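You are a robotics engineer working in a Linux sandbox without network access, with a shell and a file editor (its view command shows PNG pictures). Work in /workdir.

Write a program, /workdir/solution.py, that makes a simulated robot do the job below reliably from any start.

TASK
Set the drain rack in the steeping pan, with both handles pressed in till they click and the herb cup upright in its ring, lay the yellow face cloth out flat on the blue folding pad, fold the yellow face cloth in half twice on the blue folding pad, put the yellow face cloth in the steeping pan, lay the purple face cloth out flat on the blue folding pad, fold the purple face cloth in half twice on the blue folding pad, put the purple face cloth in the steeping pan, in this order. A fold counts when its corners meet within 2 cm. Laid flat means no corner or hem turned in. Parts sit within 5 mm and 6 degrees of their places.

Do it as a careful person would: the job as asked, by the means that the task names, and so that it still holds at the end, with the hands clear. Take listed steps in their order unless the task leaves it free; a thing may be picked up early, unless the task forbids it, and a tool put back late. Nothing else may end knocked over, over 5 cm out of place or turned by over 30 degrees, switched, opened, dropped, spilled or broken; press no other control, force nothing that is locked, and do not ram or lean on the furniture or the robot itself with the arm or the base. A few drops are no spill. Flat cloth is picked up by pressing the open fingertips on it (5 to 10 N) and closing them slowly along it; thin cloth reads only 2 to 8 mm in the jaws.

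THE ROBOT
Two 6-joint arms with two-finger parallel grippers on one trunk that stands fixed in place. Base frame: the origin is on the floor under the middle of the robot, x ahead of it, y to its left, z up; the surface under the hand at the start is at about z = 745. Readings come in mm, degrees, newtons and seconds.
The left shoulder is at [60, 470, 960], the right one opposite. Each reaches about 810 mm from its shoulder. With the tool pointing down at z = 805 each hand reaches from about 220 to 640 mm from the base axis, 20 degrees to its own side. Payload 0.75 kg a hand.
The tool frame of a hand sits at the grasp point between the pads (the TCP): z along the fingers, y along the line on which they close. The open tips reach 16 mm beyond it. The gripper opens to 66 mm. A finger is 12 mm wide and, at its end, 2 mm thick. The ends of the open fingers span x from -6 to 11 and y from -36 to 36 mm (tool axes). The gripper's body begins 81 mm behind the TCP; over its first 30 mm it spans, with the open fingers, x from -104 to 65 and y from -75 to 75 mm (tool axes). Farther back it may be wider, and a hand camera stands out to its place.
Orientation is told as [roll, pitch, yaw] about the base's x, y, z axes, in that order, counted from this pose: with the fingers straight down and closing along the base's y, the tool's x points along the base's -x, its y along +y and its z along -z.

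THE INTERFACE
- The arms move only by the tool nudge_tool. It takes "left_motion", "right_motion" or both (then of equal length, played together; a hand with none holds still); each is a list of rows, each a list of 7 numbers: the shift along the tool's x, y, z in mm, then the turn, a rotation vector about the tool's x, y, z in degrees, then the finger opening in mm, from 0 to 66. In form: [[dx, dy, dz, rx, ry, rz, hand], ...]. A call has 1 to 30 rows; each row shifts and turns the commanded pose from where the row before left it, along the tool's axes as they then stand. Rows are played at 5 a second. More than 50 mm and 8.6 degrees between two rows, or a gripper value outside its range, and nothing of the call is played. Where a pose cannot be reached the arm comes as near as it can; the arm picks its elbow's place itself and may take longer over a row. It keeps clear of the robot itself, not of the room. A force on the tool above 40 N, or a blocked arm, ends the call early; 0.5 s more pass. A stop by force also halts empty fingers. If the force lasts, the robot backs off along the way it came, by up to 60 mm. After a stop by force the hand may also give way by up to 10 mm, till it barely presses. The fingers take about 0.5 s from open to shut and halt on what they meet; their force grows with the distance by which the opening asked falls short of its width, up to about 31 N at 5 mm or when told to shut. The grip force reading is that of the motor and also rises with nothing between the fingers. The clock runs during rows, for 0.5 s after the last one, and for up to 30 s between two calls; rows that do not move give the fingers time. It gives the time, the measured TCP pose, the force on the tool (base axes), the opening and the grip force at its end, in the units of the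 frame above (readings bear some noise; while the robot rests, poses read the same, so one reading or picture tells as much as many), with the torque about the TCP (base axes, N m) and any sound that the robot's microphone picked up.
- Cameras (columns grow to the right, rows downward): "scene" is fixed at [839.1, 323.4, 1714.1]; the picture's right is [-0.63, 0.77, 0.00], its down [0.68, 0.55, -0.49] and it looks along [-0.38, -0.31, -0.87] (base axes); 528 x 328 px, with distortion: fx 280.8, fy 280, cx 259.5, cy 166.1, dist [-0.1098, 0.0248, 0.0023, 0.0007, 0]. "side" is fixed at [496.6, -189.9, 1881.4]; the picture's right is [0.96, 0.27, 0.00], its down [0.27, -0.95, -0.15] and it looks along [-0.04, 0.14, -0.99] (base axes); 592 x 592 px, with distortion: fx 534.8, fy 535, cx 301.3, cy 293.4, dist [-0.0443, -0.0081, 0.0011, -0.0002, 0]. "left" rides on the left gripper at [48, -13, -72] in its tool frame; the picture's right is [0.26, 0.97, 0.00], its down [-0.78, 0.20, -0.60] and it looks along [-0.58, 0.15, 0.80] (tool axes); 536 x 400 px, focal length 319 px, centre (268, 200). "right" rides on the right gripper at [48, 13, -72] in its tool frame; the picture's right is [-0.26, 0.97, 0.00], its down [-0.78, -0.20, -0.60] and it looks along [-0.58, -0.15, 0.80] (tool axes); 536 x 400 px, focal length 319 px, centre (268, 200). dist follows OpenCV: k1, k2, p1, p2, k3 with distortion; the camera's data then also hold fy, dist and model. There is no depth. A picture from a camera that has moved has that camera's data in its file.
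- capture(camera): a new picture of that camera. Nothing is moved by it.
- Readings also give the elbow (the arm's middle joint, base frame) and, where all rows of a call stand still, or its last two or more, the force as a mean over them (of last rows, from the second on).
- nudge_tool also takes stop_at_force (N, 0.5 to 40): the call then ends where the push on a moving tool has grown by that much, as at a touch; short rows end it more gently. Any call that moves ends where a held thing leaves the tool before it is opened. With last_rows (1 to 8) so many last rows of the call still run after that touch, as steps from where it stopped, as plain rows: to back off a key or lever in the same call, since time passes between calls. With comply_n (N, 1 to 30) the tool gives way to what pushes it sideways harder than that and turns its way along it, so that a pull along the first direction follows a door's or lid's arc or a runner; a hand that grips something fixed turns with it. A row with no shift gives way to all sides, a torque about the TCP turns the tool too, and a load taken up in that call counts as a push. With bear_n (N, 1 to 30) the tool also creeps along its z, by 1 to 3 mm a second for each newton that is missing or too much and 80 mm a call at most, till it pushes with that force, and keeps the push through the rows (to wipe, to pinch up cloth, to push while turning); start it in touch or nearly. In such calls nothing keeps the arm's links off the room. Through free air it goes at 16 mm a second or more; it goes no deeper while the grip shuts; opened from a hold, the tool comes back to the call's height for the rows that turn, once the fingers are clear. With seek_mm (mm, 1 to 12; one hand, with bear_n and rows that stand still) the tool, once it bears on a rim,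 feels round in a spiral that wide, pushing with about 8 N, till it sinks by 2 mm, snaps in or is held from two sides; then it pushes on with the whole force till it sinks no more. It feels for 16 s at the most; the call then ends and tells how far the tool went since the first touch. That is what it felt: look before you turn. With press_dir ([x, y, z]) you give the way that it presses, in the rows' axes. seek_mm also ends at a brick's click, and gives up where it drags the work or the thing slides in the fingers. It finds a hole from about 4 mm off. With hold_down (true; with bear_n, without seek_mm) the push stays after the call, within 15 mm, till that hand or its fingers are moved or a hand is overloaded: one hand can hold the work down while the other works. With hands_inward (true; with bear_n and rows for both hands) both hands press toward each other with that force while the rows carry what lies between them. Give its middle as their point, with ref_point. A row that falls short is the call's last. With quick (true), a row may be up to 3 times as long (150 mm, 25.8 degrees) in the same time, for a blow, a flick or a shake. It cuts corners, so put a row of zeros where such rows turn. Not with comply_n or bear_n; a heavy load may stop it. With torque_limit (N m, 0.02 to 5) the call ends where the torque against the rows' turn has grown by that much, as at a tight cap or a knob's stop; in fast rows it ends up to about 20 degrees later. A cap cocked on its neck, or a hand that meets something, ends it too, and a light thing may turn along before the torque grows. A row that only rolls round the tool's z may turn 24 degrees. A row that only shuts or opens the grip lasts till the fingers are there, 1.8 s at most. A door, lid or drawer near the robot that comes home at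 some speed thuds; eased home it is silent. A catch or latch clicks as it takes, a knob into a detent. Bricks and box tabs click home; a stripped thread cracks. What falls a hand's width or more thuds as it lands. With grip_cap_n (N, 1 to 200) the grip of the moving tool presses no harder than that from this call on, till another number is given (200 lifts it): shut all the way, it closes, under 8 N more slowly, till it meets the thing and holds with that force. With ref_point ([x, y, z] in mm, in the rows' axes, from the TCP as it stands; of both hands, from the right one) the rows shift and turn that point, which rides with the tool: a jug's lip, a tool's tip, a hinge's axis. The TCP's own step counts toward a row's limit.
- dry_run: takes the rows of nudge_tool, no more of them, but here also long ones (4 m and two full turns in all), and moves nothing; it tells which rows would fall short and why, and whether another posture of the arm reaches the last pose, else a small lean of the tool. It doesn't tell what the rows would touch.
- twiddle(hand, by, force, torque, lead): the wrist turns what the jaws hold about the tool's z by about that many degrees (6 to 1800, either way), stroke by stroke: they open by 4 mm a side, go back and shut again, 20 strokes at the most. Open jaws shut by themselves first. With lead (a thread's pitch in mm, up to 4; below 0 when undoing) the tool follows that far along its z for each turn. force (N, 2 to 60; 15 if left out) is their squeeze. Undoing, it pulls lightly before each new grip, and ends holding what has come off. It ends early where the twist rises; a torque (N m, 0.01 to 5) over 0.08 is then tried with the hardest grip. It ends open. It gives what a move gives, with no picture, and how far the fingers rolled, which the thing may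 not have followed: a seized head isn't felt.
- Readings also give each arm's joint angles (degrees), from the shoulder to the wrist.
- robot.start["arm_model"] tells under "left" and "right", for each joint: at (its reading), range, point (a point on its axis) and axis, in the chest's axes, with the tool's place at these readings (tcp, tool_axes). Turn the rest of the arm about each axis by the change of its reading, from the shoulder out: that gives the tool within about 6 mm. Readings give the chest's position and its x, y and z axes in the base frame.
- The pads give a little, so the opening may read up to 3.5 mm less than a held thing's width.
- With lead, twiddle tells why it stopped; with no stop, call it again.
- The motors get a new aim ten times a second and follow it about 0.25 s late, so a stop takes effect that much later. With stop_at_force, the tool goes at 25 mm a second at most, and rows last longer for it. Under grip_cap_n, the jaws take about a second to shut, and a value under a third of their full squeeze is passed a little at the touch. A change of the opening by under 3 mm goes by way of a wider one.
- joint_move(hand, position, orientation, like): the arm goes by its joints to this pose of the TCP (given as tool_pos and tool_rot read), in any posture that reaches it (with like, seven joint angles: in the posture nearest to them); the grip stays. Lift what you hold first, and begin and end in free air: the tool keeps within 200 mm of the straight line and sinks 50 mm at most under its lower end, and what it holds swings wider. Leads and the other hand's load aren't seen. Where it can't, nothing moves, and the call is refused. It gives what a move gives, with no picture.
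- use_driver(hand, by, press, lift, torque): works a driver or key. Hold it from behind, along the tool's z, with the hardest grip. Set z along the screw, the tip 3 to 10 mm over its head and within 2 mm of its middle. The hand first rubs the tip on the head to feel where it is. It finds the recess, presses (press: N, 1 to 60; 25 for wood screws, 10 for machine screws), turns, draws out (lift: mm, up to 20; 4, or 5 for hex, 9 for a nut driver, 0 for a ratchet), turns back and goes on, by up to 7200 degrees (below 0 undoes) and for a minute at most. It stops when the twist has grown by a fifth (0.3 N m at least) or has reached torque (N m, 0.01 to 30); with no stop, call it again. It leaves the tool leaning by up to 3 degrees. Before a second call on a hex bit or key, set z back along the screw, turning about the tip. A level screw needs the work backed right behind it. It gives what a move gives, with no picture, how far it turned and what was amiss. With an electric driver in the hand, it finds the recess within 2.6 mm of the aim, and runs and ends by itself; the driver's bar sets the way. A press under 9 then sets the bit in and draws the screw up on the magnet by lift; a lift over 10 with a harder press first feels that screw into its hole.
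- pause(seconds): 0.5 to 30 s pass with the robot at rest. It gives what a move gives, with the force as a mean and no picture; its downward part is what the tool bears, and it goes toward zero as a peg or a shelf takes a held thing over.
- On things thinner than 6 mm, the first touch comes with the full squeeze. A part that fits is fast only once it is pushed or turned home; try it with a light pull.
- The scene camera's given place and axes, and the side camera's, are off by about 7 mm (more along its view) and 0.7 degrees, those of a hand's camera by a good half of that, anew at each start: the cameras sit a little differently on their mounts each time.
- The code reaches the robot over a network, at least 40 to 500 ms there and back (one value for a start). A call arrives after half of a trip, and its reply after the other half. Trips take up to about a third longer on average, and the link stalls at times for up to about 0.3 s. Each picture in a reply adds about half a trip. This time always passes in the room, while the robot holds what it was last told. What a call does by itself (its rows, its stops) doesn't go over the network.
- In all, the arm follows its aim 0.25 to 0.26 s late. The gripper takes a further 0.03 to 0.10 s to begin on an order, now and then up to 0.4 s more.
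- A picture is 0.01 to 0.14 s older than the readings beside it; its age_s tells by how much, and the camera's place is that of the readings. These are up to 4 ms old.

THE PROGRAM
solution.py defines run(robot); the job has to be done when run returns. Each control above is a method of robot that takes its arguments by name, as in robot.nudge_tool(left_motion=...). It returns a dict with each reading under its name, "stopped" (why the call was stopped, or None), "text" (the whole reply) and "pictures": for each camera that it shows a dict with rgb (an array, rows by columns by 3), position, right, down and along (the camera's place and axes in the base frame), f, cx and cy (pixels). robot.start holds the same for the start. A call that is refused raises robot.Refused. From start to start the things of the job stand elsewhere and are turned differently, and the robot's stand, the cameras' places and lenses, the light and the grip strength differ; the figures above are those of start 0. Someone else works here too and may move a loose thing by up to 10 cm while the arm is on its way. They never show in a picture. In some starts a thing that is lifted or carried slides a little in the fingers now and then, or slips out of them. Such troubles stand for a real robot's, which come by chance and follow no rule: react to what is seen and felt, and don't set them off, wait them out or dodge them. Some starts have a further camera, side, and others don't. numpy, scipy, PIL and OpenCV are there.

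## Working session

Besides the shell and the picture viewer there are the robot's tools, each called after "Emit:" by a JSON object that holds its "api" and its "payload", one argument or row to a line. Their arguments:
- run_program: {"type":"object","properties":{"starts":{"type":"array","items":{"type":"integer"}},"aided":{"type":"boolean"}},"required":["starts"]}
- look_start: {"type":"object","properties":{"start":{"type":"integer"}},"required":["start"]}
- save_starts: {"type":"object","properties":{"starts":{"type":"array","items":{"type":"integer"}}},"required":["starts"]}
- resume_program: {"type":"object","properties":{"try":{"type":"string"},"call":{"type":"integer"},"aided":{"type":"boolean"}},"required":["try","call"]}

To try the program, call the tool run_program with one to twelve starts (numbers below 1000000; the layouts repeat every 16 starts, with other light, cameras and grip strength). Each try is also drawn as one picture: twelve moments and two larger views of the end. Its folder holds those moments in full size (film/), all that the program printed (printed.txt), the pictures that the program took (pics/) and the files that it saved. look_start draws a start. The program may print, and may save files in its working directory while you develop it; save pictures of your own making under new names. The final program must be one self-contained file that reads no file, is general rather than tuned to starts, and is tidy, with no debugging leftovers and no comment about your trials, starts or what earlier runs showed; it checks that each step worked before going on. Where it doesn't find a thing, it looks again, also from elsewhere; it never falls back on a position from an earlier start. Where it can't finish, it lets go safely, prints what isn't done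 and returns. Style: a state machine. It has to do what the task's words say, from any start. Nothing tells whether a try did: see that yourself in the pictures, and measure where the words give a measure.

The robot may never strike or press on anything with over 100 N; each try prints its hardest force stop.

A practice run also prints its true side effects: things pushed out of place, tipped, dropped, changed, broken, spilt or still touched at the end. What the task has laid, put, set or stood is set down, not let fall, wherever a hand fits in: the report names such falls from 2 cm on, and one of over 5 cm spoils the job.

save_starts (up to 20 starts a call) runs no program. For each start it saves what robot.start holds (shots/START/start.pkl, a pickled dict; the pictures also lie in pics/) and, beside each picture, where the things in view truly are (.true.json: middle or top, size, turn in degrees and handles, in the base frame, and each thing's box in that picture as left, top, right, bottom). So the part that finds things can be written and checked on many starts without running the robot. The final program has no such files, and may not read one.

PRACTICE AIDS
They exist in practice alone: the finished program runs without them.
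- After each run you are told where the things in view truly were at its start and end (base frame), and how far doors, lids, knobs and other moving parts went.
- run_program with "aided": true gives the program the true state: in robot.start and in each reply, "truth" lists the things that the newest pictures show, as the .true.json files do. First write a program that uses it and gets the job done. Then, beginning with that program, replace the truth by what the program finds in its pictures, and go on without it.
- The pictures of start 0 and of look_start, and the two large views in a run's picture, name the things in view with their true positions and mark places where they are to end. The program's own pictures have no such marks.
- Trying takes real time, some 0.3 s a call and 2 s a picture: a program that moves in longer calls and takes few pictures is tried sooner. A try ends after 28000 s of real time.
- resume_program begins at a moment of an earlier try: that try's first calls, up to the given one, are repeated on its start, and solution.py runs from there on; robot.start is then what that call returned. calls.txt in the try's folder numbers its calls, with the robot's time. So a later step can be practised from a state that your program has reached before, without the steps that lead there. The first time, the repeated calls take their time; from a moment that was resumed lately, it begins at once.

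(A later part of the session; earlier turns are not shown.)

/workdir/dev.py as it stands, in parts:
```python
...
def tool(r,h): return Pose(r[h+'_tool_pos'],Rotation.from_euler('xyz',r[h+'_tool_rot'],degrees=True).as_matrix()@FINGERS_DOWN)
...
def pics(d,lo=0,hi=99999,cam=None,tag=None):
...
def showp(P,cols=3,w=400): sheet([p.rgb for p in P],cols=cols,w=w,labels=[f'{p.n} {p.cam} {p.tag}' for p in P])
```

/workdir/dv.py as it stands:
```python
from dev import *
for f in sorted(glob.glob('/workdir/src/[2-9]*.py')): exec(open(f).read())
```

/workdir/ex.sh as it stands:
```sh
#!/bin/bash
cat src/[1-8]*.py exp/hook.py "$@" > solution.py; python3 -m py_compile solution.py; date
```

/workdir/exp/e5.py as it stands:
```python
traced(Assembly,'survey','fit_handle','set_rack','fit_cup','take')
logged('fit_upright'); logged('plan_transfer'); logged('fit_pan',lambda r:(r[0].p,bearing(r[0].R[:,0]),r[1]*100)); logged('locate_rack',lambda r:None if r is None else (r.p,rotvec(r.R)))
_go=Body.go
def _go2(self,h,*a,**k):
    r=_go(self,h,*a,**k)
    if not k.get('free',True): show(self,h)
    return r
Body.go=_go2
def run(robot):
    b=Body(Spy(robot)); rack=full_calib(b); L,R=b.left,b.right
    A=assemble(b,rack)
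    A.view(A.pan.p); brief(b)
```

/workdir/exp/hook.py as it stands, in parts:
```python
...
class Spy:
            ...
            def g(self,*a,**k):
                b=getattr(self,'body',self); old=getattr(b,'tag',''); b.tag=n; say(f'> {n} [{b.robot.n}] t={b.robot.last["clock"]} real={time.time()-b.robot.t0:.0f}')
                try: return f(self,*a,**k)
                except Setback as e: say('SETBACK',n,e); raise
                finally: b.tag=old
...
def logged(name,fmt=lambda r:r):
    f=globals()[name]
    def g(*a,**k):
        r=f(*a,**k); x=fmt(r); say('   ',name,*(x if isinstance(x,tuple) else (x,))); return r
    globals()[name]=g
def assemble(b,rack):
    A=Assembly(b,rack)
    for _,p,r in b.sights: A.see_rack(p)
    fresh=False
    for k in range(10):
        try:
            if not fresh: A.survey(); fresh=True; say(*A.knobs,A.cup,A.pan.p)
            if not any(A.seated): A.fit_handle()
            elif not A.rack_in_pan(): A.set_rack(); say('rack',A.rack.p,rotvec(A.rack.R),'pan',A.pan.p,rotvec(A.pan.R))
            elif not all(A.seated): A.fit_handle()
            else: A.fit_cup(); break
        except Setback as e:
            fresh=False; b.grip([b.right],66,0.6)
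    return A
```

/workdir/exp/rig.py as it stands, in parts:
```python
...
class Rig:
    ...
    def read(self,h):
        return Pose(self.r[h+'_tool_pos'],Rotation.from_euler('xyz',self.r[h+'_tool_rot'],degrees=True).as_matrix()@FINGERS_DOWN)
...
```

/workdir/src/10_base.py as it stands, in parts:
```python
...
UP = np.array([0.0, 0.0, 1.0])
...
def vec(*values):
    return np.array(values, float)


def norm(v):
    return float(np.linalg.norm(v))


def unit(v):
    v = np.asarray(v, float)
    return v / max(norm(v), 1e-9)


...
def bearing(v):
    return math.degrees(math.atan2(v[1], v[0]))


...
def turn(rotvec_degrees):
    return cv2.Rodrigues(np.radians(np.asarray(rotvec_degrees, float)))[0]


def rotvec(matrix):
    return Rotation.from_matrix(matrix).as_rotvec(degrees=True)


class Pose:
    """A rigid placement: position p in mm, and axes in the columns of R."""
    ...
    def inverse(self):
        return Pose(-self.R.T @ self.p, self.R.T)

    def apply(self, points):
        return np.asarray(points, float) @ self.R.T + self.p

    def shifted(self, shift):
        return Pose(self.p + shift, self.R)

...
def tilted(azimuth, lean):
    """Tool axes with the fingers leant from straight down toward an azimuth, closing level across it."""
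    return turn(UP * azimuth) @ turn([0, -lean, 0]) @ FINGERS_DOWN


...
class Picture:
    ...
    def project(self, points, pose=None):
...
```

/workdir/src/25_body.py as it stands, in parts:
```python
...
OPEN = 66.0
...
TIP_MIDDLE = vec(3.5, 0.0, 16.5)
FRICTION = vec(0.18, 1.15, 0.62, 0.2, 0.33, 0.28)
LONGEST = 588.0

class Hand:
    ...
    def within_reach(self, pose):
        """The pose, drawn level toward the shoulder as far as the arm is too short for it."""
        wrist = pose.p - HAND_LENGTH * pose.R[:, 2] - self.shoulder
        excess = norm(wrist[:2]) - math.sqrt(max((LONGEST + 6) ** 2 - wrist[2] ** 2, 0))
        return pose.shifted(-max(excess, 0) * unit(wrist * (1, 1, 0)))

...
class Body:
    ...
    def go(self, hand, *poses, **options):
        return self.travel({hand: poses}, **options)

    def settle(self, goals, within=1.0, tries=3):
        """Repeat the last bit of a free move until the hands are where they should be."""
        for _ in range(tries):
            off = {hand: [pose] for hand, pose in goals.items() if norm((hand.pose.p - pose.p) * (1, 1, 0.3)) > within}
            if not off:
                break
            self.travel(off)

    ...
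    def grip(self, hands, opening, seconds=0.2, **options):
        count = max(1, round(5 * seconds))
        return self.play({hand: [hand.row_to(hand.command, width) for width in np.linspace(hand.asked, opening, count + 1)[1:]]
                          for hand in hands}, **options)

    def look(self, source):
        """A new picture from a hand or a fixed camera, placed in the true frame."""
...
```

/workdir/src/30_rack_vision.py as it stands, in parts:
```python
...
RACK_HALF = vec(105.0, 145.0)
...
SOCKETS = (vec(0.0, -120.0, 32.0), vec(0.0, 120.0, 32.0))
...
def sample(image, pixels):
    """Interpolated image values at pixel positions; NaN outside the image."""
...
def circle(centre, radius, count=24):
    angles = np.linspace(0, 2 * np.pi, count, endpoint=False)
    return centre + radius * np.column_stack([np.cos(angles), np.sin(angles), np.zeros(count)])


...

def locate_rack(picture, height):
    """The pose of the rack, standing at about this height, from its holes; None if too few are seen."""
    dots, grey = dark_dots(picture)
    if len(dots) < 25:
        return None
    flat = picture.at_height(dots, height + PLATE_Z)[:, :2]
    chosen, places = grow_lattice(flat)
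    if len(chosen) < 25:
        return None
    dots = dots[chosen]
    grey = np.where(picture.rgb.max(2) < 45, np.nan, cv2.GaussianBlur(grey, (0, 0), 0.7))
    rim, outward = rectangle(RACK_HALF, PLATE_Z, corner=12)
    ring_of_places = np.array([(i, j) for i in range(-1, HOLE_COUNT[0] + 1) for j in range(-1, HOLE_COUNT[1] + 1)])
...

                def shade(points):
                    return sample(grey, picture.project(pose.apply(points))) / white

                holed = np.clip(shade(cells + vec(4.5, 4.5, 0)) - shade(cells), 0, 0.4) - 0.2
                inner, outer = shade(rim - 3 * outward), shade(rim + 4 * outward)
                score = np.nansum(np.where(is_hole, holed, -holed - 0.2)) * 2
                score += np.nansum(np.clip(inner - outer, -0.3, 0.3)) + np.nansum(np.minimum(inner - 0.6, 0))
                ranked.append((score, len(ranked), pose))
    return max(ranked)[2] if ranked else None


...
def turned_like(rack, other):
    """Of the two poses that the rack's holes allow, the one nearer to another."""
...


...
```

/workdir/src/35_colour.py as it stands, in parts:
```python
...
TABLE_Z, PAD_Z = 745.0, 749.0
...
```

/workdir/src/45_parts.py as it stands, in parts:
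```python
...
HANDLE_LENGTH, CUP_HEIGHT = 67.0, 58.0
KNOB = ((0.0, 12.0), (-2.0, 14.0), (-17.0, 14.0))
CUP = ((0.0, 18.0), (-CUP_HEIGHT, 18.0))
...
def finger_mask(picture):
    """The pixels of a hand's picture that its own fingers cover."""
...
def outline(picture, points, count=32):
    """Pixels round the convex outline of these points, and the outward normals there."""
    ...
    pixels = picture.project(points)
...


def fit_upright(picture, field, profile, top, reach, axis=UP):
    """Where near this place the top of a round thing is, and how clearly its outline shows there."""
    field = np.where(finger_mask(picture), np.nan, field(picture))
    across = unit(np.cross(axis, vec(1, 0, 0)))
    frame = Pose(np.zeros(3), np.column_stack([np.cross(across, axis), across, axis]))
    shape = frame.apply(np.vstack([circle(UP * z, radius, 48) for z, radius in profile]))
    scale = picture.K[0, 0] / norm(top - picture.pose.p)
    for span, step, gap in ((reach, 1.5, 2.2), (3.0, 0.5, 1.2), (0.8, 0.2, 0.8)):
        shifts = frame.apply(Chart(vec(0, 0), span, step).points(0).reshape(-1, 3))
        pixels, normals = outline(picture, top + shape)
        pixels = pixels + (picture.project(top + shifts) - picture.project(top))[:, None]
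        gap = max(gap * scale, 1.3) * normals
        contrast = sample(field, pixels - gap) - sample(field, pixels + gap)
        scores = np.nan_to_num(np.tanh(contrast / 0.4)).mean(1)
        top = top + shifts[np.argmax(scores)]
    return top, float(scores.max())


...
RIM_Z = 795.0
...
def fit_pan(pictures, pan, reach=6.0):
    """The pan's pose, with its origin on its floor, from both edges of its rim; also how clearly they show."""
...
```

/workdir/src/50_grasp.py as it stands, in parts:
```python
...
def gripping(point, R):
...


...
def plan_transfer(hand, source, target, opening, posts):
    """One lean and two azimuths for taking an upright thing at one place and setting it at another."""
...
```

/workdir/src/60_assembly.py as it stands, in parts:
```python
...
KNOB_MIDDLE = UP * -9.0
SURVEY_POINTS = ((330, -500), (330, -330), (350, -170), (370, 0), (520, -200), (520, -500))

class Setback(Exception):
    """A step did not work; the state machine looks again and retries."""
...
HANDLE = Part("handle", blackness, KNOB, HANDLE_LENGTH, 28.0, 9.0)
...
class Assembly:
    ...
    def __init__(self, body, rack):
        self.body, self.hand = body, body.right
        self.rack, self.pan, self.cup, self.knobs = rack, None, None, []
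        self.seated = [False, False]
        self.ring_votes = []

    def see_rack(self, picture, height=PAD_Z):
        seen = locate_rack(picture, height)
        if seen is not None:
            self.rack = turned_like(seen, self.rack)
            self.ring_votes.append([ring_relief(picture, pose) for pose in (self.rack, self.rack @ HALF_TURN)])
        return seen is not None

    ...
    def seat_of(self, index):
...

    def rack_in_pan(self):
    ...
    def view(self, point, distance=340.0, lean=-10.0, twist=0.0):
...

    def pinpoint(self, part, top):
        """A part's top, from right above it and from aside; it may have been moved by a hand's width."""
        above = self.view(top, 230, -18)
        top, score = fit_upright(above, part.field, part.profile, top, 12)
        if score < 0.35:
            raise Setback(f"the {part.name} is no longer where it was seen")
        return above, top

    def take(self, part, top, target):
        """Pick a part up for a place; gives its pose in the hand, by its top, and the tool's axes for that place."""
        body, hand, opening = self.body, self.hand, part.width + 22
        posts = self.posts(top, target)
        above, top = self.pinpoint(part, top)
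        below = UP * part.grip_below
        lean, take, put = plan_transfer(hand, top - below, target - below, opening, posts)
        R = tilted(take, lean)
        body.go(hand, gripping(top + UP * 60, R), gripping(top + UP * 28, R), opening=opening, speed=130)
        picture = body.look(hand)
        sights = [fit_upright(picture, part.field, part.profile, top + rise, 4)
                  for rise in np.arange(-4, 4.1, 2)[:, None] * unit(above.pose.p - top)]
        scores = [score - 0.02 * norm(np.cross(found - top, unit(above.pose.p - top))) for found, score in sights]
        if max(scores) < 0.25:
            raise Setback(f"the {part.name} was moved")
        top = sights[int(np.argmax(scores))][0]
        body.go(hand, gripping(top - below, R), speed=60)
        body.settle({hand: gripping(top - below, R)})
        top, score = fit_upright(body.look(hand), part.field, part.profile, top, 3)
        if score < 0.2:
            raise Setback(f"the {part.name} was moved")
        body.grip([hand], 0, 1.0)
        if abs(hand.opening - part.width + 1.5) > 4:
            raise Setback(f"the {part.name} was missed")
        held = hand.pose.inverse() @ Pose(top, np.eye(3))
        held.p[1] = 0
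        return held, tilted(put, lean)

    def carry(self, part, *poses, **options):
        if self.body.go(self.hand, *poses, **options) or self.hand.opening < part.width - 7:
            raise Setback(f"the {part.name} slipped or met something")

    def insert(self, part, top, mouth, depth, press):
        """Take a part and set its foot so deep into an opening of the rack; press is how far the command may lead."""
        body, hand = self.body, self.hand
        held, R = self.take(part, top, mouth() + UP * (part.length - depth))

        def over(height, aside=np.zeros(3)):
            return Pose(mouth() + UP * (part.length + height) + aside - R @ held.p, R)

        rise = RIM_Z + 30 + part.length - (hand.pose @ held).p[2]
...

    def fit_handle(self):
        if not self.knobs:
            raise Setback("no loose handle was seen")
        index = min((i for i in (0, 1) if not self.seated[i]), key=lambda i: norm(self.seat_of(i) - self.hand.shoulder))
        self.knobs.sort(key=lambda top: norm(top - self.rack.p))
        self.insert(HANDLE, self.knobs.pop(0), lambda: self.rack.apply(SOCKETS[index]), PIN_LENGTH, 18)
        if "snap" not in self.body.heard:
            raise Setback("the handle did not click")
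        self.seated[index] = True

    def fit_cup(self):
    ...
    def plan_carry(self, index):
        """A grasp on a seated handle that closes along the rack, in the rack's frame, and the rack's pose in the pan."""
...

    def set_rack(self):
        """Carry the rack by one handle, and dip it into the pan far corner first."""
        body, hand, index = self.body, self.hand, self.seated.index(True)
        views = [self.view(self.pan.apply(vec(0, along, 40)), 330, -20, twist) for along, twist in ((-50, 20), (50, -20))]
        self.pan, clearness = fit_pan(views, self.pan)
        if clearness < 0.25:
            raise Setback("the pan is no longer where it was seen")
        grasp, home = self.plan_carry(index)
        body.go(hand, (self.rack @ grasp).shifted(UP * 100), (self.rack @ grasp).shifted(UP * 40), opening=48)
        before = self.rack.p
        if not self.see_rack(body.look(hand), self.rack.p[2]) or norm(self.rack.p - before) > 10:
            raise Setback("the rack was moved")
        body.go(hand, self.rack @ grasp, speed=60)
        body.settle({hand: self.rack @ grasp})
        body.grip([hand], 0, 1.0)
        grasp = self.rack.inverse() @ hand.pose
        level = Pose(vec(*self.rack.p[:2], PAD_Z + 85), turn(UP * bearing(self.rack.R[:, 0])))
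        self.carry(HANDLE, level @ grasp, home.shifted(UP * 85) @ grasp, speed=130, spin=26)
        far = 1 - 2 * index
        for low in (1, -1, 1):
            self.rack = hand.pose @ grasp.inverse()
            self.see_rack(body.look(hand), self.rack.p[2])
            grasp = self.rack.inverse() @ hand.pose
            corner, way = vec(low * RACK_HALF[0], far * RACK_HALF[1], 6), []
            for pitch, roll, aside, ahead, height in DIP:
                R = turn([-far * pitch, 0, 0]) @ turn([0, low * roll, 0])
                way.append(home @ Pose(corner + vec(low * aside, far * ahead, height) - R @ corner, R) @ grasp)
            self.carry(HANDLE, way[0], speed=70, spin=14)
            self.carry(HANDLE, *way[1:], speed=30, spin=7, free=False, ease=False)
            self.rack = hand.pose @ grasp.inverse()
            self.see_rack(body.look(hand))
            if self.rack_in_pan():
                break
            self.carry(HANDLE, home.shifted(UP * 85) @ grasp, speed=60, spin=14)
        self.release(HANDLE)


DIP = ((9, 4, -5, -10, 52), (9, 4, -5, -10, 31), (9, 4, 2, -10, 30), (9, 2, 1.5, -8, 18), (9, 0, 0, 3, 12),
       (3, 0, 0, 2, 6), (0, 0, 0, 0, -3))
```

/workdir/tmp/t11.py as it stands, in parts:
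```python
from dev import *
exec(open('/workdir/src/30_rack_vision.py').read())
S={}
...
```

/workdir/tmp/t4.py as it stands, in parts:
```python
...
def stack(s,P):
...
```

View /workdir/tmp/a.png

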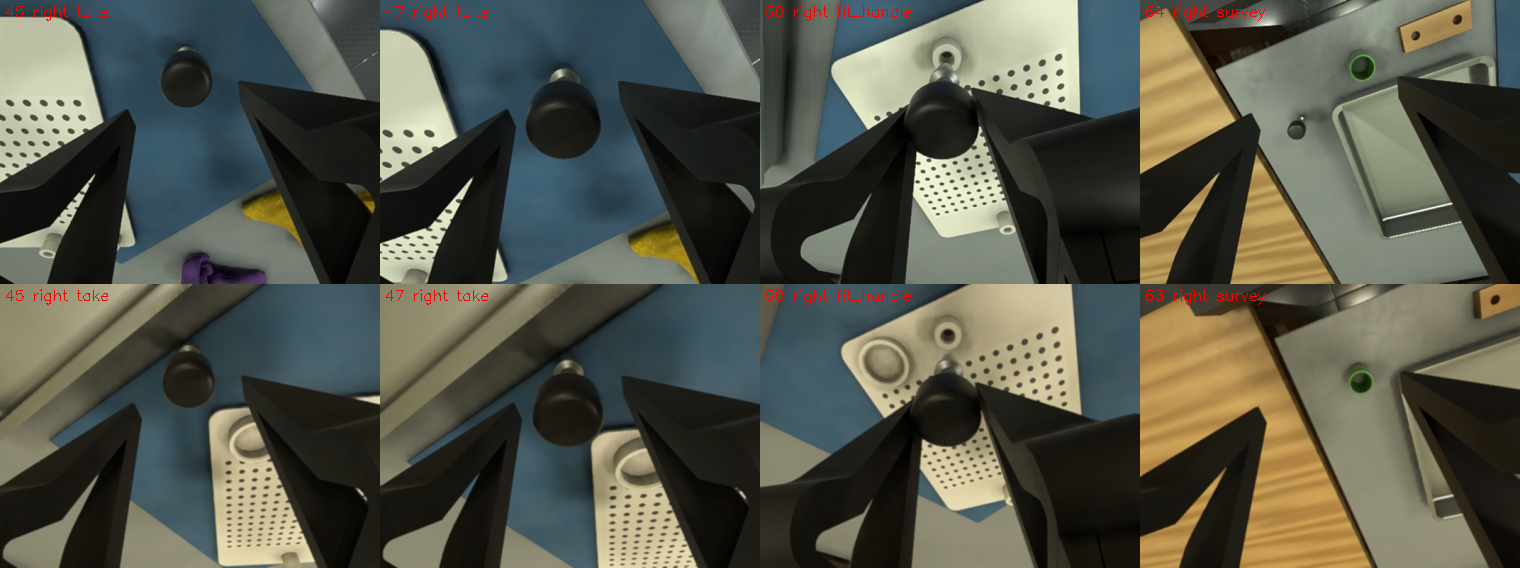

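```bash
cd /workdir && cat > tmp/t21.py <<'E'
from dv import *
# sub-pixel outline of knob in 007 pictures, fit profile + per-run xy
data=[]
for k,(s,top) in enumerate(((0,(351,-208,812)),(1,(316.5,-22.6,816)),(5,(324.5,-210.3,812)),(8,(402,-193.8,816)))):
    for p in pics(f'007_start{s}',cam='right'):
        if p.tag not in ('knob','at'): continue
        f=np.where(finger_mask(p),np.nan,p.rgb.max(2).astype(np.float32))
        shape=np.vstack([circle(UP*z,r,96) for z,r in KNOB]); px,n=outline(p,vec(*top)+shape,48)
        off=np.arange(-7,7.1,.25); L=sample(f,px[:,None]+off[:,None]*n[:,None]); g=np.nan_to_num(L[:,4:]-L[:,:-4]); j=g.argmax(1)
        ok=g.max(1)>12
        data.append((k,p,n[ok],((px+off[j+2][:,None]*n)*n).sum(1)[ok],top))
def prof(q): R,H,a,b,Rb=q; t=np.linspace(0,np.pi/2,5); return [(-a+a*np.sin(u),R-a+a*np.cos(u)) for u in t]+[(-H+b-b*np.sin(u),Rb-b+b*np.cos(u)) for u in t]
def res(x):
    sh=np.vstack([circle(UP*z,r,96) for z,r in prof(x[:5])]); o=[]
    for k,p,n,h,top in data: o.append((p.project(vec(*top)+x[5+3*k:8+3*k]+sh)@n.T).max(0)-h)
    return np.concatenate(o+[x[7::3]*3])
r=least_squares(res,np.r_[14,16,3,2,14,np.zeros(12)],loss='soft_l1',f_scale=.4); print(r.x,np.median(abs(r.fun)))
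E
timeout 200 ./py tmp/t21.py; for s in 0 3 4 9; do echo == $s; ./lg 008 $s 1 400 150 | awk '/> set_rack/{c++} c==1' | grep -v "None$" | head -14; done
```

```text
[13.63 16.54  4.85 -0.01 13.63  0.37 -0.34 -0.46  0.12  0.1   0.47  0.32  1.28 -0.45 -0.    0.08  0.06] 0.29259974980902825
== 0
> set_rack [58] t=109.0 
    fit_pan [539.0,-332.8,749.0] 89.5 54.0
    locate_rack [523.4,44.4,748.5] [0.2,0.1,-60.4]
    locate_rack [540.6,-330.2,833.7] [0.5,0.4,-90.4]
[71] t=142.1   p [419.1,-330.1,829.5] err [0.5,-1.4,2.0] F [3.0,0.5,5.7] open 26.4 ff 30.5
    locate_rack [547.0,-326.6,747.3] [-1.1,-2.4,-1.4]
    locate_rack [536.9,-331.5,834.4] [0.4,0.3,-90.3]
[76] t=154.0   p [419.7,-329.8,828.3] err [0.9,-0.8,0.8] F [7.7,2.5,10.8] open 26.4 ff 30.3
    locate_rack [547.2,-340.3,747.0] [-0.8,-2.4,-1.4]
    locate_rack [547.2,-324.9,835.1] [-3.0,1.0,179.0]
[82] t=172.5   p [543.0,-202.9,866.9] err [9.8,5.3,34.6] F [15.6,8.2,19.6] open 26.7 ff 31.4
    locate_rack [506.0,-329.8,792.6] [-1.5,4.6,89.0]
rack [506.0,-329.8,792.6] [-4.7,-1.5,-90.9] pan [539.0,-332.8,749.0] [0.0,0.0,89.5]
== 3
> set_rack [116] t=210.7 
    fit_pan [499.2,-429.8,749.0] 89.7 51.0
    locate_rack [533.6,-43.6,747.2] [0.9,-0.3,-10.1]
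   # 127 nudge_tool 231.7 stopped in row 9 (right hand): the held thing left the tool; the commanded pose is now the measured one ['stopped in row 9 (
SETBACK set_rack the handle slipped or met something
> survey [128] t=234.0 
    locate_rack [526.7,-56.4,749.1] [-0.1,0.1,170.0]
    locate_rack [526.7,-56.1,749.1] [-0.1,0.1,170.0]
    locate_rack [526.7,-55.6,749.2] [-0.2,0.0,170.0]
    locate_rack [527.2,-56.3,748.9] [-0.2,0.1,170.0]
    fit_pan [498.2,-429.6,749.0] 90.0 34.0
[308.0,-526.0,803.0] [498.2,-429.6,749.0]
== 4
> set_rack [63] t=97.3 
    fit_pan [499.4,-278.8,749.0] 90.5 49.9
    locate_rack [546.5,53.7,746.5] [0.1,0.5,-88.0]
    locate_rack [504.7,-278.2,837.7] [0.1,0.3,-89.4]
[78] t=127.5   p [382.0,-276.3,835.9] err [7.6,2.7,12.0] F [4.5,-3.2,26.6] open 23.9 ff 29.2
    locate_rack [509.4,-287.3,765.2] [-10.9,9.0,91.6]
    locate_rack [501.1,-288.4,839.1] [-10.1,10.4,92.7]
[83] t=138.4   p [387.7,-276.6,838.9] err [13.6,4.4,18.6] F [4.9,0.6,24.2] open 20.0 ff 32.2
SETBACK set_rack the handle slipped or met something
> survey [84] t=139.7 
    locate_rack [498.1,-287.5,767.6] [6.2,5.8,92.0]
    locate_rack [498.4,-281.9,768.1] [-6.1,6.5,-87.6]
    locate_rack [499.0,-277.4,766.9] [-6.2,6.6,-87.7]
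    locate_rack [499.0,-275.1,765.5] [-6.1,6.7,-87.6]
== 9
> set_rack [57] t=90.9 
    fit_pan [546.8,-330.8,749.0] 89.8 51.8
    locate_rack [572.2,18.0,748.2] [0.1,-0.1,62.8]
   # 70 nudge_tool 112.6 stopped in row 6 (right hand): the force on the tool passed its limit at 40 N (the readings are from after the stop); the com
SETBACK set_rack the handle slipped or met something
> survey [71] t=114.1 
    locate_rack [562.6,9.5,749.3] [0.0,0.0,62.2]
    locate_rack [562.7,9.9,748.9] [0.0,-0.0,62.2]
    locate_rack [562.8,10.7,748.5] [0.1,-0.1,62.2]
    locate_rack [563.0,10.0,748.5] [0.1,-0.1,62.2]
    fit_pan [545.2,-330.4,749.0] 89.8 36.6
[314.0,-288.0,814.0] [338.0,-386.0,803.0] [545.2,-330.4,749.0]
```

```bash
cd /workdir && sed -n '127,128p' runs/008_start3/calls.txt | cut -c1-200; grep -n "# 127" runs/008_start3/dev.log | cut -c1-500; cat > tmp/t17.py <<'E'
from dv import *
P=pics(4,lo=68,hi=83)+pics(3,lo=120,hi=165,tag='set_rack')+pics(0,lo=62,hi=73); P=[p for p in P if p.tool.p[2]<960]; showp(P,cols=4,w=380)
for p in P: print(p.n,p.tool.p.round(1),round(p.opening,1),[(t['name'][:3],t['centre'],t['tilt'],t['yaw']) for t in p.e['truth'] if t['name'] in('drain rack','steeping pan')])
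E
timeout 60 ./py tmp/t17.py | sed 's/\.0//g'
```

```text
127 231.7 s nudge_tool
128 234.0 s nudge_tool
91:   # 127 nudge_tool 231.7 stopped in row 9 (right hand): the held thing left the tool; the commanded pose is now the measured one ['stopped in row 9 (right hand): the held thing left the tool; the commanded pose is now the measured one']
70 [427.6  44.6 870.8] 48.3 [('dra', [543, 39, 763], 1, 91), ('ste', [495, -280, 770], 0, -90)]
76 [ 379.9 -279.1  915.9] 24.7 [('dra', [500, -288, 854], 1, 90), ('ste', [495, -280, 770], 0, -90)]
79 [ 382.7 -277.   835.8] 23.9 [('dra', [503, -294, 784], 13, 91), ('ste', [503, -284, 770], 0, -89)]
81 [ 375.9 -279.6  912.9] 23.3 [('dra', [496, -295, 856], 13, 93), ('ste', [503, -284, 770], 0, -89)]
123 [ 514.5 -163.2  860.3] 48.1 [('dra', [528, -44, 765], 0, 170), ('ste', [495, -430, 770], 0, -90)]
146 [ 511.5 -174.   866.9] 47.7 [('dra', [522, -56, 765], 0, 170), ('ste', [495, -430, 770], 0, -90)]
152 [ 616.  -428.   915.4] 26.1 [('dra', [493, -430, 854], 1, -90), ('ste', [495, -430, 770], 0, -90)]
155 [ 618.1 -426.4  829.4] 26.1 [('dra', [495, -429, 767], 1, -90), ('ste', [494, -430, 770], 0, -90)]
157 [ 618.8 -427.5  913.6] 26.1 [('dra', [496, -429, 851], 1, -91), ('ste', [494, -430, 770], 0, -90)]
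160 [ 618.4 -425.8  827.2] 26.1 [('dra', [495, -428, 766], 1, -90), ('ste', [494, -430, 770], 0, -90)]
162 [ 618.9 -427.4  917.8] 26.1 [('dra', [496, -430, 855], 1, -90), ('ste', [494, -430, 770], 0, -90)]
165 [ 622.8 -398.6  844.5] 26.2 [('dra', [497, -391, 791], 15, -89), ('ste', [495, -427, 770], 0, -89)]
65 [416.7 -15.1 862.6] 48.3 [('dra', [526, 46, 765], 0, -60), ('ste', [545, -330, 770], 0, -90)]
69 [ 420.2 -327.2  915.1] 26.4 [('dra', [546, -328, 851], 0, -90), ('ste', [545, -330, 770], 0, -90)]
72 [ 419.  -329.4  829.3] 26.4 [('dra', [545, -331, 765], 0, -90), ('ste', [545, -330, 770], 0, -90)]
```

View /workdir/tmp/a.png

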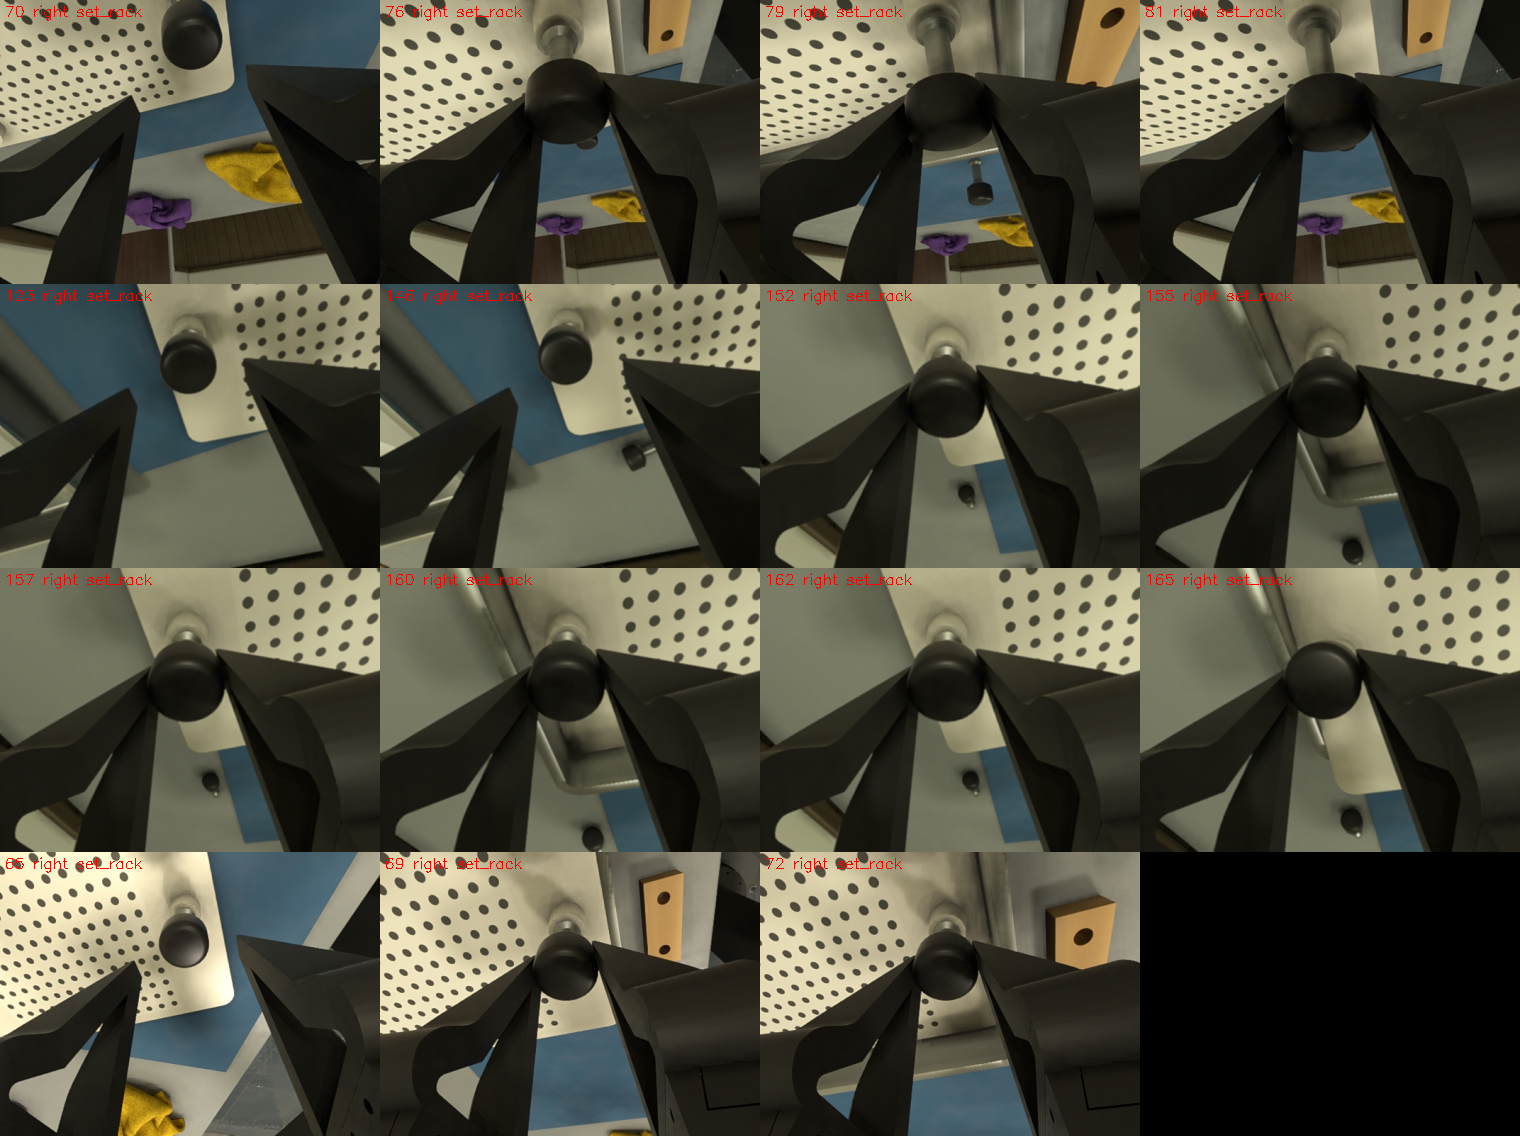

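```bash
cd /workdir && python3 - <<'E'
p='src/30_rack_vision.py'; s=open(p).read()
s=s.replace("def locate_rack(picture, height):","def locate_rack(picture, height, expected=None, trust=5.0):")
s=s.replace('''"""The pose of the rack, standing at about this height, from its holes; None if too few are seen."""''',
'''"""The pose of the rack, standing at about this height, from its holes; None if too few are seen.

    Where only some holes show, several poses fit them; one near the expected pose gets a start of trust.
    """''')
s=s.replace("                ranked.append((score, len(ranked), pose))\n","""                if expected is not None:
                    off = np.abs(turned_like(pose, expected).apply(SOCKETS) - expected.apply(SOCKETS))[:, :2]
                    score += trust * math.exp(-(np.linalg.norm(off, axis=1).min() / 8) ** 2)
                ranked.append((score, len(ranked), pose))
""")
open(p,'w').write(s)

p='src/25_body.py'; s=open(p).read()
s=s.replace("LONGEST = 588.0","LONGEST = 582.0").replace("(LONGEST + 6)","(LONGEST + 3)")
open(p,'w').write(s)

p='src/45_parts.py'; s=open(p).read()
s=s.replace("KNOB = ((0.0, 12.0), (-2.0, 14.0), (-17.0, 14.0))","KNOB = ((0.0, 8.8), (-0.4, 10.6), (-1.4, 12.2), (-3.0, 13.3), (-4.9, 13.6), (-16.5, 13.6))")
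a=s.index("def fit_upright"); b=s.index("BENCH =")
s=s[:a]+'''def fit_round(pictures, field, profile, pose, reach):
    """The pose of a round thing's top, shifted along its axes by up to reach to fit its outline; also how well it does."""
    fields = [np.where(finger_mask(picture), np.nan, field(picture)) for picture in pictures]
    shape = np.vstack([circle(UP * z, radius, 48) for z, radius in profile])
    reach = vec(*reach)
    for span, step, gap in ((reach, 1.2, 2.0), (np.minimum(reach, 1.6), 0.4, 1.0), (np.minimum(reach, 0.6), 0.2, 0.7)):
        grid = np.meshgrid(*[step * np.arange(-round(far / step), round(far / step) + 1) for far in span])
        tops, scores = pose.apply(np.stack(grid, -1).reshape(-1, 3)), 0
        for picture, values in zip(pictures, fields):
            pixels, normals = outline(picture, pose.apply(shape))
            distances = (np.vstack([pose.p, tops]) - 8 * pose.R[:, 2] - picture.pose.p) @ picture.pose.R[:, 2]
            pixels = (pixels - picture.project(pose.p)) * (distances[0] / distances[1:, None, None]) + picture.project(tops)[:, None]
            across = max(gap * picture.K[0, 0] / distances[0], 1.2) * normals
            contrast = sample(values, pixels - across) - sample(values, pixels + across)
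            scores = scores + np.nan_to_num(np.tanh(contrast / 0.5)).mean(1) / len(pictures)
        pose = Pose(tops[np.argmax(scores)], pose.R)
    return pose, float(scores.max())


'''+s[b:]
open(p,'w').write(s)

p='src/60_assembly.py'; s=open(p).read()
s=s.replace('''    def see_rack(self, picture, height=PAD_Z):
        seen = locate_rack(picture, height)''','''    def see_rack(self, picture, trust=5.0):
        seen = locate_rack(picture, self.rack.p[2], self.rack, trust)''')
a=s.index("    def pinpoint"); b=s.index("    def fit_handle")
s=s[:a]+'''    def take(self, part, top, target):
        """Pick a part up for a place; gives its top's pose in the hand, and the tool's axes for that place."""
        body, hand, opening = self.body, self.hand, part.width + 22
        posts, below = self.posts(top, target), UP * part.grip_below
        pictures = [self.view(top, 210, -18)]
        place, score = fit_round(pictures, part.field, part.profile, Pose(top, np.eye(3)), (12, 12, 0))
        if score < 0.3:
            raise Setback(f"the {part.name} is no longer where it was seen")
        lean, take, put = plan_transfer(hand, place.p - below, target - below, opening, posts)
        R = tilted(take, lean)
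        body.go(hand, gripping(place.p + UP * 60, R), gripping(place.p + UP * 28, R), opening=opening, speed=130)
        for stage in range(2):
            pictures.append(body.look(hand))
            place = fit_round(pictures, part.field, part.profile, place, (3, 3, 3 - stage))[0]
            if fit_round(pictures[-1:], part.field, part.profile, place, (1, 1, 0))[1] < 0.2:
                raise Setback(f"the {part.name} was moved")
            if stage == 0:
                body.go(hand, gripping(place.p - below, R), speed=60)
                body.settle({hand: gripping(place.p - below, R)})
        body.grip([hand], 0, 1.0)
        if abs(hand.opening - part.width + 1.5) > 4:
            raise Setback(f"the {part.name} was missed")
        self.taken_at = hand.pose
        held = hand.pose.inverse() @ Pose(place.p, turn(UP * take))
        held.p[1] = 0
        return held, tilted(put, lean)

    def carry(self, part, *poses, **options):
        """Move with a part in the hand; a stop by force is tried once more, since a stretched arm reads its own friction."""
        stopped = self.body.go(self.hand, *poses, **options)
        if stopped and self.hand.opening > part.width - 7 and "left the tool" not in stopped:
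            ahead = int(np.argmin([norm(pose.p - self.hand.pose.p) for pose in poses]))
            stopped = self.body.go(self.hand, *poses[ahead:], **dict(options, speed=50, spin=14))
        if stopped or self.hand.opening < part.width - 7:
            raise Setback(f"the {part.name} slipped or met something")

    def let_go(self):
        """After a setback: put back what the hand still holds, open, and rise."""
        body, hand = self.body, self.hand
        if self.taken_at is not None:
            body.grip([hand], 0, 0.4)
            if hand.opening > 15:
                high = max(hand.pose.p[2], self.taken_at.p[2] + 85)
                body.go(hand, *[Pose(vec(*pose.p[:2], high), pose.R) for pose in (hand.pose, self.taken_at)], speed=100)
                body.go(hand, self.taken_at, speed=50, free=False)
        self.release(max(hand.opening, 28))

    def release(self, width):
        self.taken_at = None
        self.body.grip([self.hand], width + 20, 0.6)
        self.body.go(self.hand, self.hand.pose.shifted(UP * 60), speed=100)

    def insert(self, part, top, mouth, depth, press):
        """Take a part and set its foot so deep into an opening of the rack; press is how far the command may lead."""
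        body, hand = self.body, self.hand
        held, R = self.take(part, top, mouth() + UP * (part.length - depth))

        def over(height, aside=np.zeros(3)):
            return Pose(mouth() + UP * (part.length + height) + aside - R @ held.p, R)

        def sinks(aside):
            for height in np.arange(-5, -depth + 2, -4):
                body.go(hand, over(height, aside), speed=20, free=False, ease=False)
                if hand.pose.p[2] > hand.goal.p[2] + 3:
                    return False
            return True

        clear = RIM_Z + 30 - mouth()[2]
        self.carry(part, hand.pose.shifted(UP * (over(clear).p[2] - hand.pose.p[2])), over(clear), speed=130)
        for _ in range(3):
            before, picture = mouth(), body.look(hand)
            self.see_rack(picture)
            if norm(mouth() - before) < 8:
                break
            self.carry(part, over(clear))
        seen = hand.pose.inverse() @ fit_round([picture], part.field, part.profile, hand.pose @ held, (4, 0, 7))[0]
        if norm(np.cross(seen.p - held.p, unit(held.p - hand.mount.p))) > 1.0:
            held = seen
        body.heard = ""
        for aside in PECKS @ (R @ held.R).T:
            self.carry(part, over(6, aside), speed=60)
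            body.settle({hand: over(6, aside)})
            if sinks(aside):
                break
        else:
            raise Setback(f"the {part.name} did not find its hole")
        for lead in np.arange(min(press, 6), press + 1, 4):
            body.go(hand, over(-depth - lead, aside), speed=25, free=False, ease=False)
            if "snap" in body.heard:
                break
        body.go(hand, hand.pose, free=False)
        self.release(part.width)

    def press_on(self, top):
        """Push a knob down with the shut fingertips."""
        body, hand = self.body, self.hand
        R = hand.pose.R
        body.go(hand, Pose(top + UP * 15 - R @ TIP_MIDDLE, R), opening=0)
        for lead in (8, 14, 19):
            body.go(hand, Pose(top - UP * lead - R @ TIP_MIDDLE, R), speed=25, free=False, ease=False)
            if "snap" in body.heard:
                break
        body.go(hand, hand.pose.shifted(UP * 70), opening=OPEN)

'''+s[b:]
s=s.replace('''        if "snap" not in self.body.heard:
            raise''','''        if "snap" not in self.body.heard:
            self.press_on(self.seat_of(index))
        if "snap" not in self.body.heard:
            raise''')
s=s.replace("        self.ring_votes = []\n","        self.ring_votes, self.taken_at = [], None\n")
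s=s.replace("SURVEY_POINTS =","""PECKS = np.array([(0, 0), (2, 0), (-2, 0), (0, 2), (0, -2), (4, 0), (-4, 0), (3, 2), (-3, -2), (3, -2), (-3, 2),
                  (6, 0), (-6, 0)]) @ np.eye(2, 3)
DIP = ((9, 4, -5, -10, 52), (9, 4, -5, -10, 31), (9, 4, 2, -10, 30), (9, 2, 1.5, -8, 18), (9, 0, 0, 3, 12),
       (3, 0, 0, 2, 6), (0, 0, 0, 0, -3))
SURVEY_POINTS =""")
a=s.index("    def set_rack")
s=s[:a]+'''    def set_rack(self):
        """Carry the rack by one handle, and dip it into the pan far corner first."""
        body, hand, index = self.body, self.hand, self.seated.index(True)
        views = [self.view(self.pan.apply(vec(0, along, 40)), 330, -20, twist) for along, twist in ((-50, 20), (50, -20))]
        self.pan, clearness = fit_pan(views, self.pan)
        if clearness < 0.2:
            raise Setback("the pan is no longer where it was seen")
        if not self.see_rack(self.view((self.rack.p + self.seat_of(index)) / 2, 300, 0)):
            raise Setback("the rack is no longer where it was seen")
        grasp, home = self.plan_carry(index)
        body.go(hand, (self.rack @ grasp).shifted(UP * 100), (self.rack @ grasp).shifted(UP * 30), opening=48)
        knob, score = fit_round([body.look(hand)], blackness, KNOB, Pose(self.seat_of(index), self.rack.R), (5, 5, 0))
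        if score < 0.3:
            raise Setback("the rack was moved")
        self.rack = self.rack.shifted(knob.p - self.seat_of(index))
        body.go(hand, self.rack @ grasp, speed=60)
        body.settle({hand: self.rack @ grasp})
        body.grip([hand], 0, 1.0)
        self.taken_at, grasp = hand.pose, self.rack.inverse() @ hand.pose
        level = Pose(vec(*self.rack.p[:2], PAD_Z + 85), turn(UP * bearing(self.rack.R[:, 0])))
        self.carry(HANDLE, level @ grasp, home.shifted(UP * 85) @ grasp, speed=110, spin=26)
        self.rack = hand.pose @ grasp.inverse()
        knob = self.seat_of(index)
        if self.see_rack(body.look(hand), trust=100) and norm(self.seat_of(index) - knob) < 9:
            self.rack = self.rack.shifted((knob - self.seat_of(index)) * (0.5, 0.5, 1))
            grasp = self.rack.inverse() @ hand.pose
        far, way = 1 - 2 * index, []
        corner = vec(RACK_HALF[0], far * RACK_HALF[1], 6)
        for pitch, roll, aside, ahead, height in DIP:
            R = turn([-far * pitch, 0, 0]) @ turn([0, roll, 0])
            way.append(home @ Pose(corner + vec(aside, far * ahead, height) - R @ corner, R) @ grasp)
        self.carry(HANDLE, way[0], speed=70, spin=14)
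        self.carry(HANDLE, *way[1:], speed=30, spin=7, free=False, ease=False)
        self.rack = hand.pose @ grasp.inverse()
        self.release(HANDLE.width)
        if not self.see_rack(self.view(self.rack.p, 300, -15)) or not self.rack_in_pan():
            raise Setback("the rack does not sit in the pan")
        self.pan = self.rack
'''
open(p,'w').write(s)
p='exp/hook.py'; s=open(p).read()
s=s.replace("fresh=False; b.grip([b.right],66,0.6)","fresh=False; A.let_go(); bad+=1\n            if bad>2: break").replace("    fresh=False\n    for k","    fresh=False; bad=0\n    for k")
open(p,'w').write(s)
p='exp/e5.py'; s=open(p).read()
s=s.replace("logged('fit_upright')","logged('fit_round',lambda r:(r[0].p,r[1]*100))").replace("; logged('locate_rack',lambda r:None if r is None else (r.p,rotvec(r.R)))","")
open(p,'w').write(s)
E
cat > tmp/t22.py <<'E'
from dv import *
import time
for s,top,ns in ((1,(316,-24,814),(43,47)),(2,(470,-130,814),(43,47))):
    P=pics(s,*ns); t=time.time(); pl=Pose(vec(*top),np.eye(3))
    for k,r in enumerate(((12,12,0),(3,3,3),(3,3,2))):
        pl,q=fit_round(P[:k+1],blackness,KNOB,pl,r); print(s,pl.p,round(q,2),round(time.time()-t,2))
    held=P[-1].tool.inverse()@pl; p=pics(s,50,50)[0]; held.R=P[-1].tool.R.T@turn(UP*bearing(np.cross(P[-1].tool.R[:,1],UP))); print('held',held.p); held.p[1]=0
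    a,q=fit_round([p],blackness,KNOB,p.tool@held,(4,0,7)); print((p.tool.inverse()@a).p,q)
for s,n,e in ((4,70,(546,40,748,-88)),(0,72,(540,-332,749,-90)),(3,152,(497,-430,838,-90)),(3,155,(499,-430,750,-90))):
    p=pics(s,n,n)[0]
    for tr in (0,2,5,100):
        r=locate_rack(p,e[2],Pose(e[:3],turn(UP*e[3])),tr); print(s,n,tr,None if r is None else (r.p.round(1),rotvec(r.R).round(1)))
E
timeout 100 ./py tmp/t22.py
```

```text
1 [318. -22. 814.] 0.74 0.07
1 [317.8 -22.  814.6] 0.77 0.19
1 [317.6 -22.2 815.4] 0.81 0.37
held [ 4.79  0.38 -8.58]
[ 4.99  0.   -8.38] 0.509315013885498
2 [ 469.8 -132.   814. ] 0.5 0.06
2 [ 469.2 -132.2  814.4] 0.6 0.16
2 [ 469.2 -132.4  814.8] 0.67 0.28
held [ 4.9   0.19 -5.45]
[ 7.09 -0.   -8.85] 0.4202269911766052
4 70 0 (array([546.5,  53.7, 746.5]), array([  0.1,   0.5, -88. ]))
4 70 2 (array([546.5,  53.7, 746.5]), array([  0.1,   0.5, -88. ]))
4 70 5 (array([546.5,  53.7, 746.5]), array([  0.1,   0.5, -88. ]))
4 70 100 (array([546.5,  53.7, 746.5]), array([  0.1,   0.5, -88. ]))
0 72 0 (array([ 547. , -326.6,  747.3]), array([-1.1, -2.4, -1.4]))
0 72 2 (array([ 539.4, -333.2,  747.7]), array([ 0.1, -0.3, 89.5]))
0 72 5 (array([ 539.4, -333.2,  747.7]), array([ 0.1, -0.3, 89.5]))
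0 72 100 (array([ 539.4, -333.2,  747.7]), array([ 0.1, -0.3, 89.5]))
3 152 0 (array([ 495.3, -428.6,  834.1]), array([ 1.6, -0.2, 89.9]))
3 152 2 (array([ 495.3, -428.6,  834.1]), array([ 1.6, -0.2, 89.9]))
3 152 5 (array([ 495.3, -428.6,  834.1]), array([ 1.6, -0.2, 89.9]))
3 152 100 (array([ 495.3, -428.6,  834.1]), array([ 1.6, -0.2, 89.9]))
3 155 0 (array([ 499.6, -455.4,  749.4]), array([  0.9,  -0.4, -90.3]))
3 155 2 (array([ 499.7, -428.3,  749.6]), array([  0.9,  -0.4, -90.3]))
3 155 5 (array([ 499.7, -428.3,  749.6]), array([  0.9,  -0.4, -90.3]))
3 155 100 (array([ 499.7, -428.3,  749.6]), array([  0.9,  -0.4, -90.3]))
```

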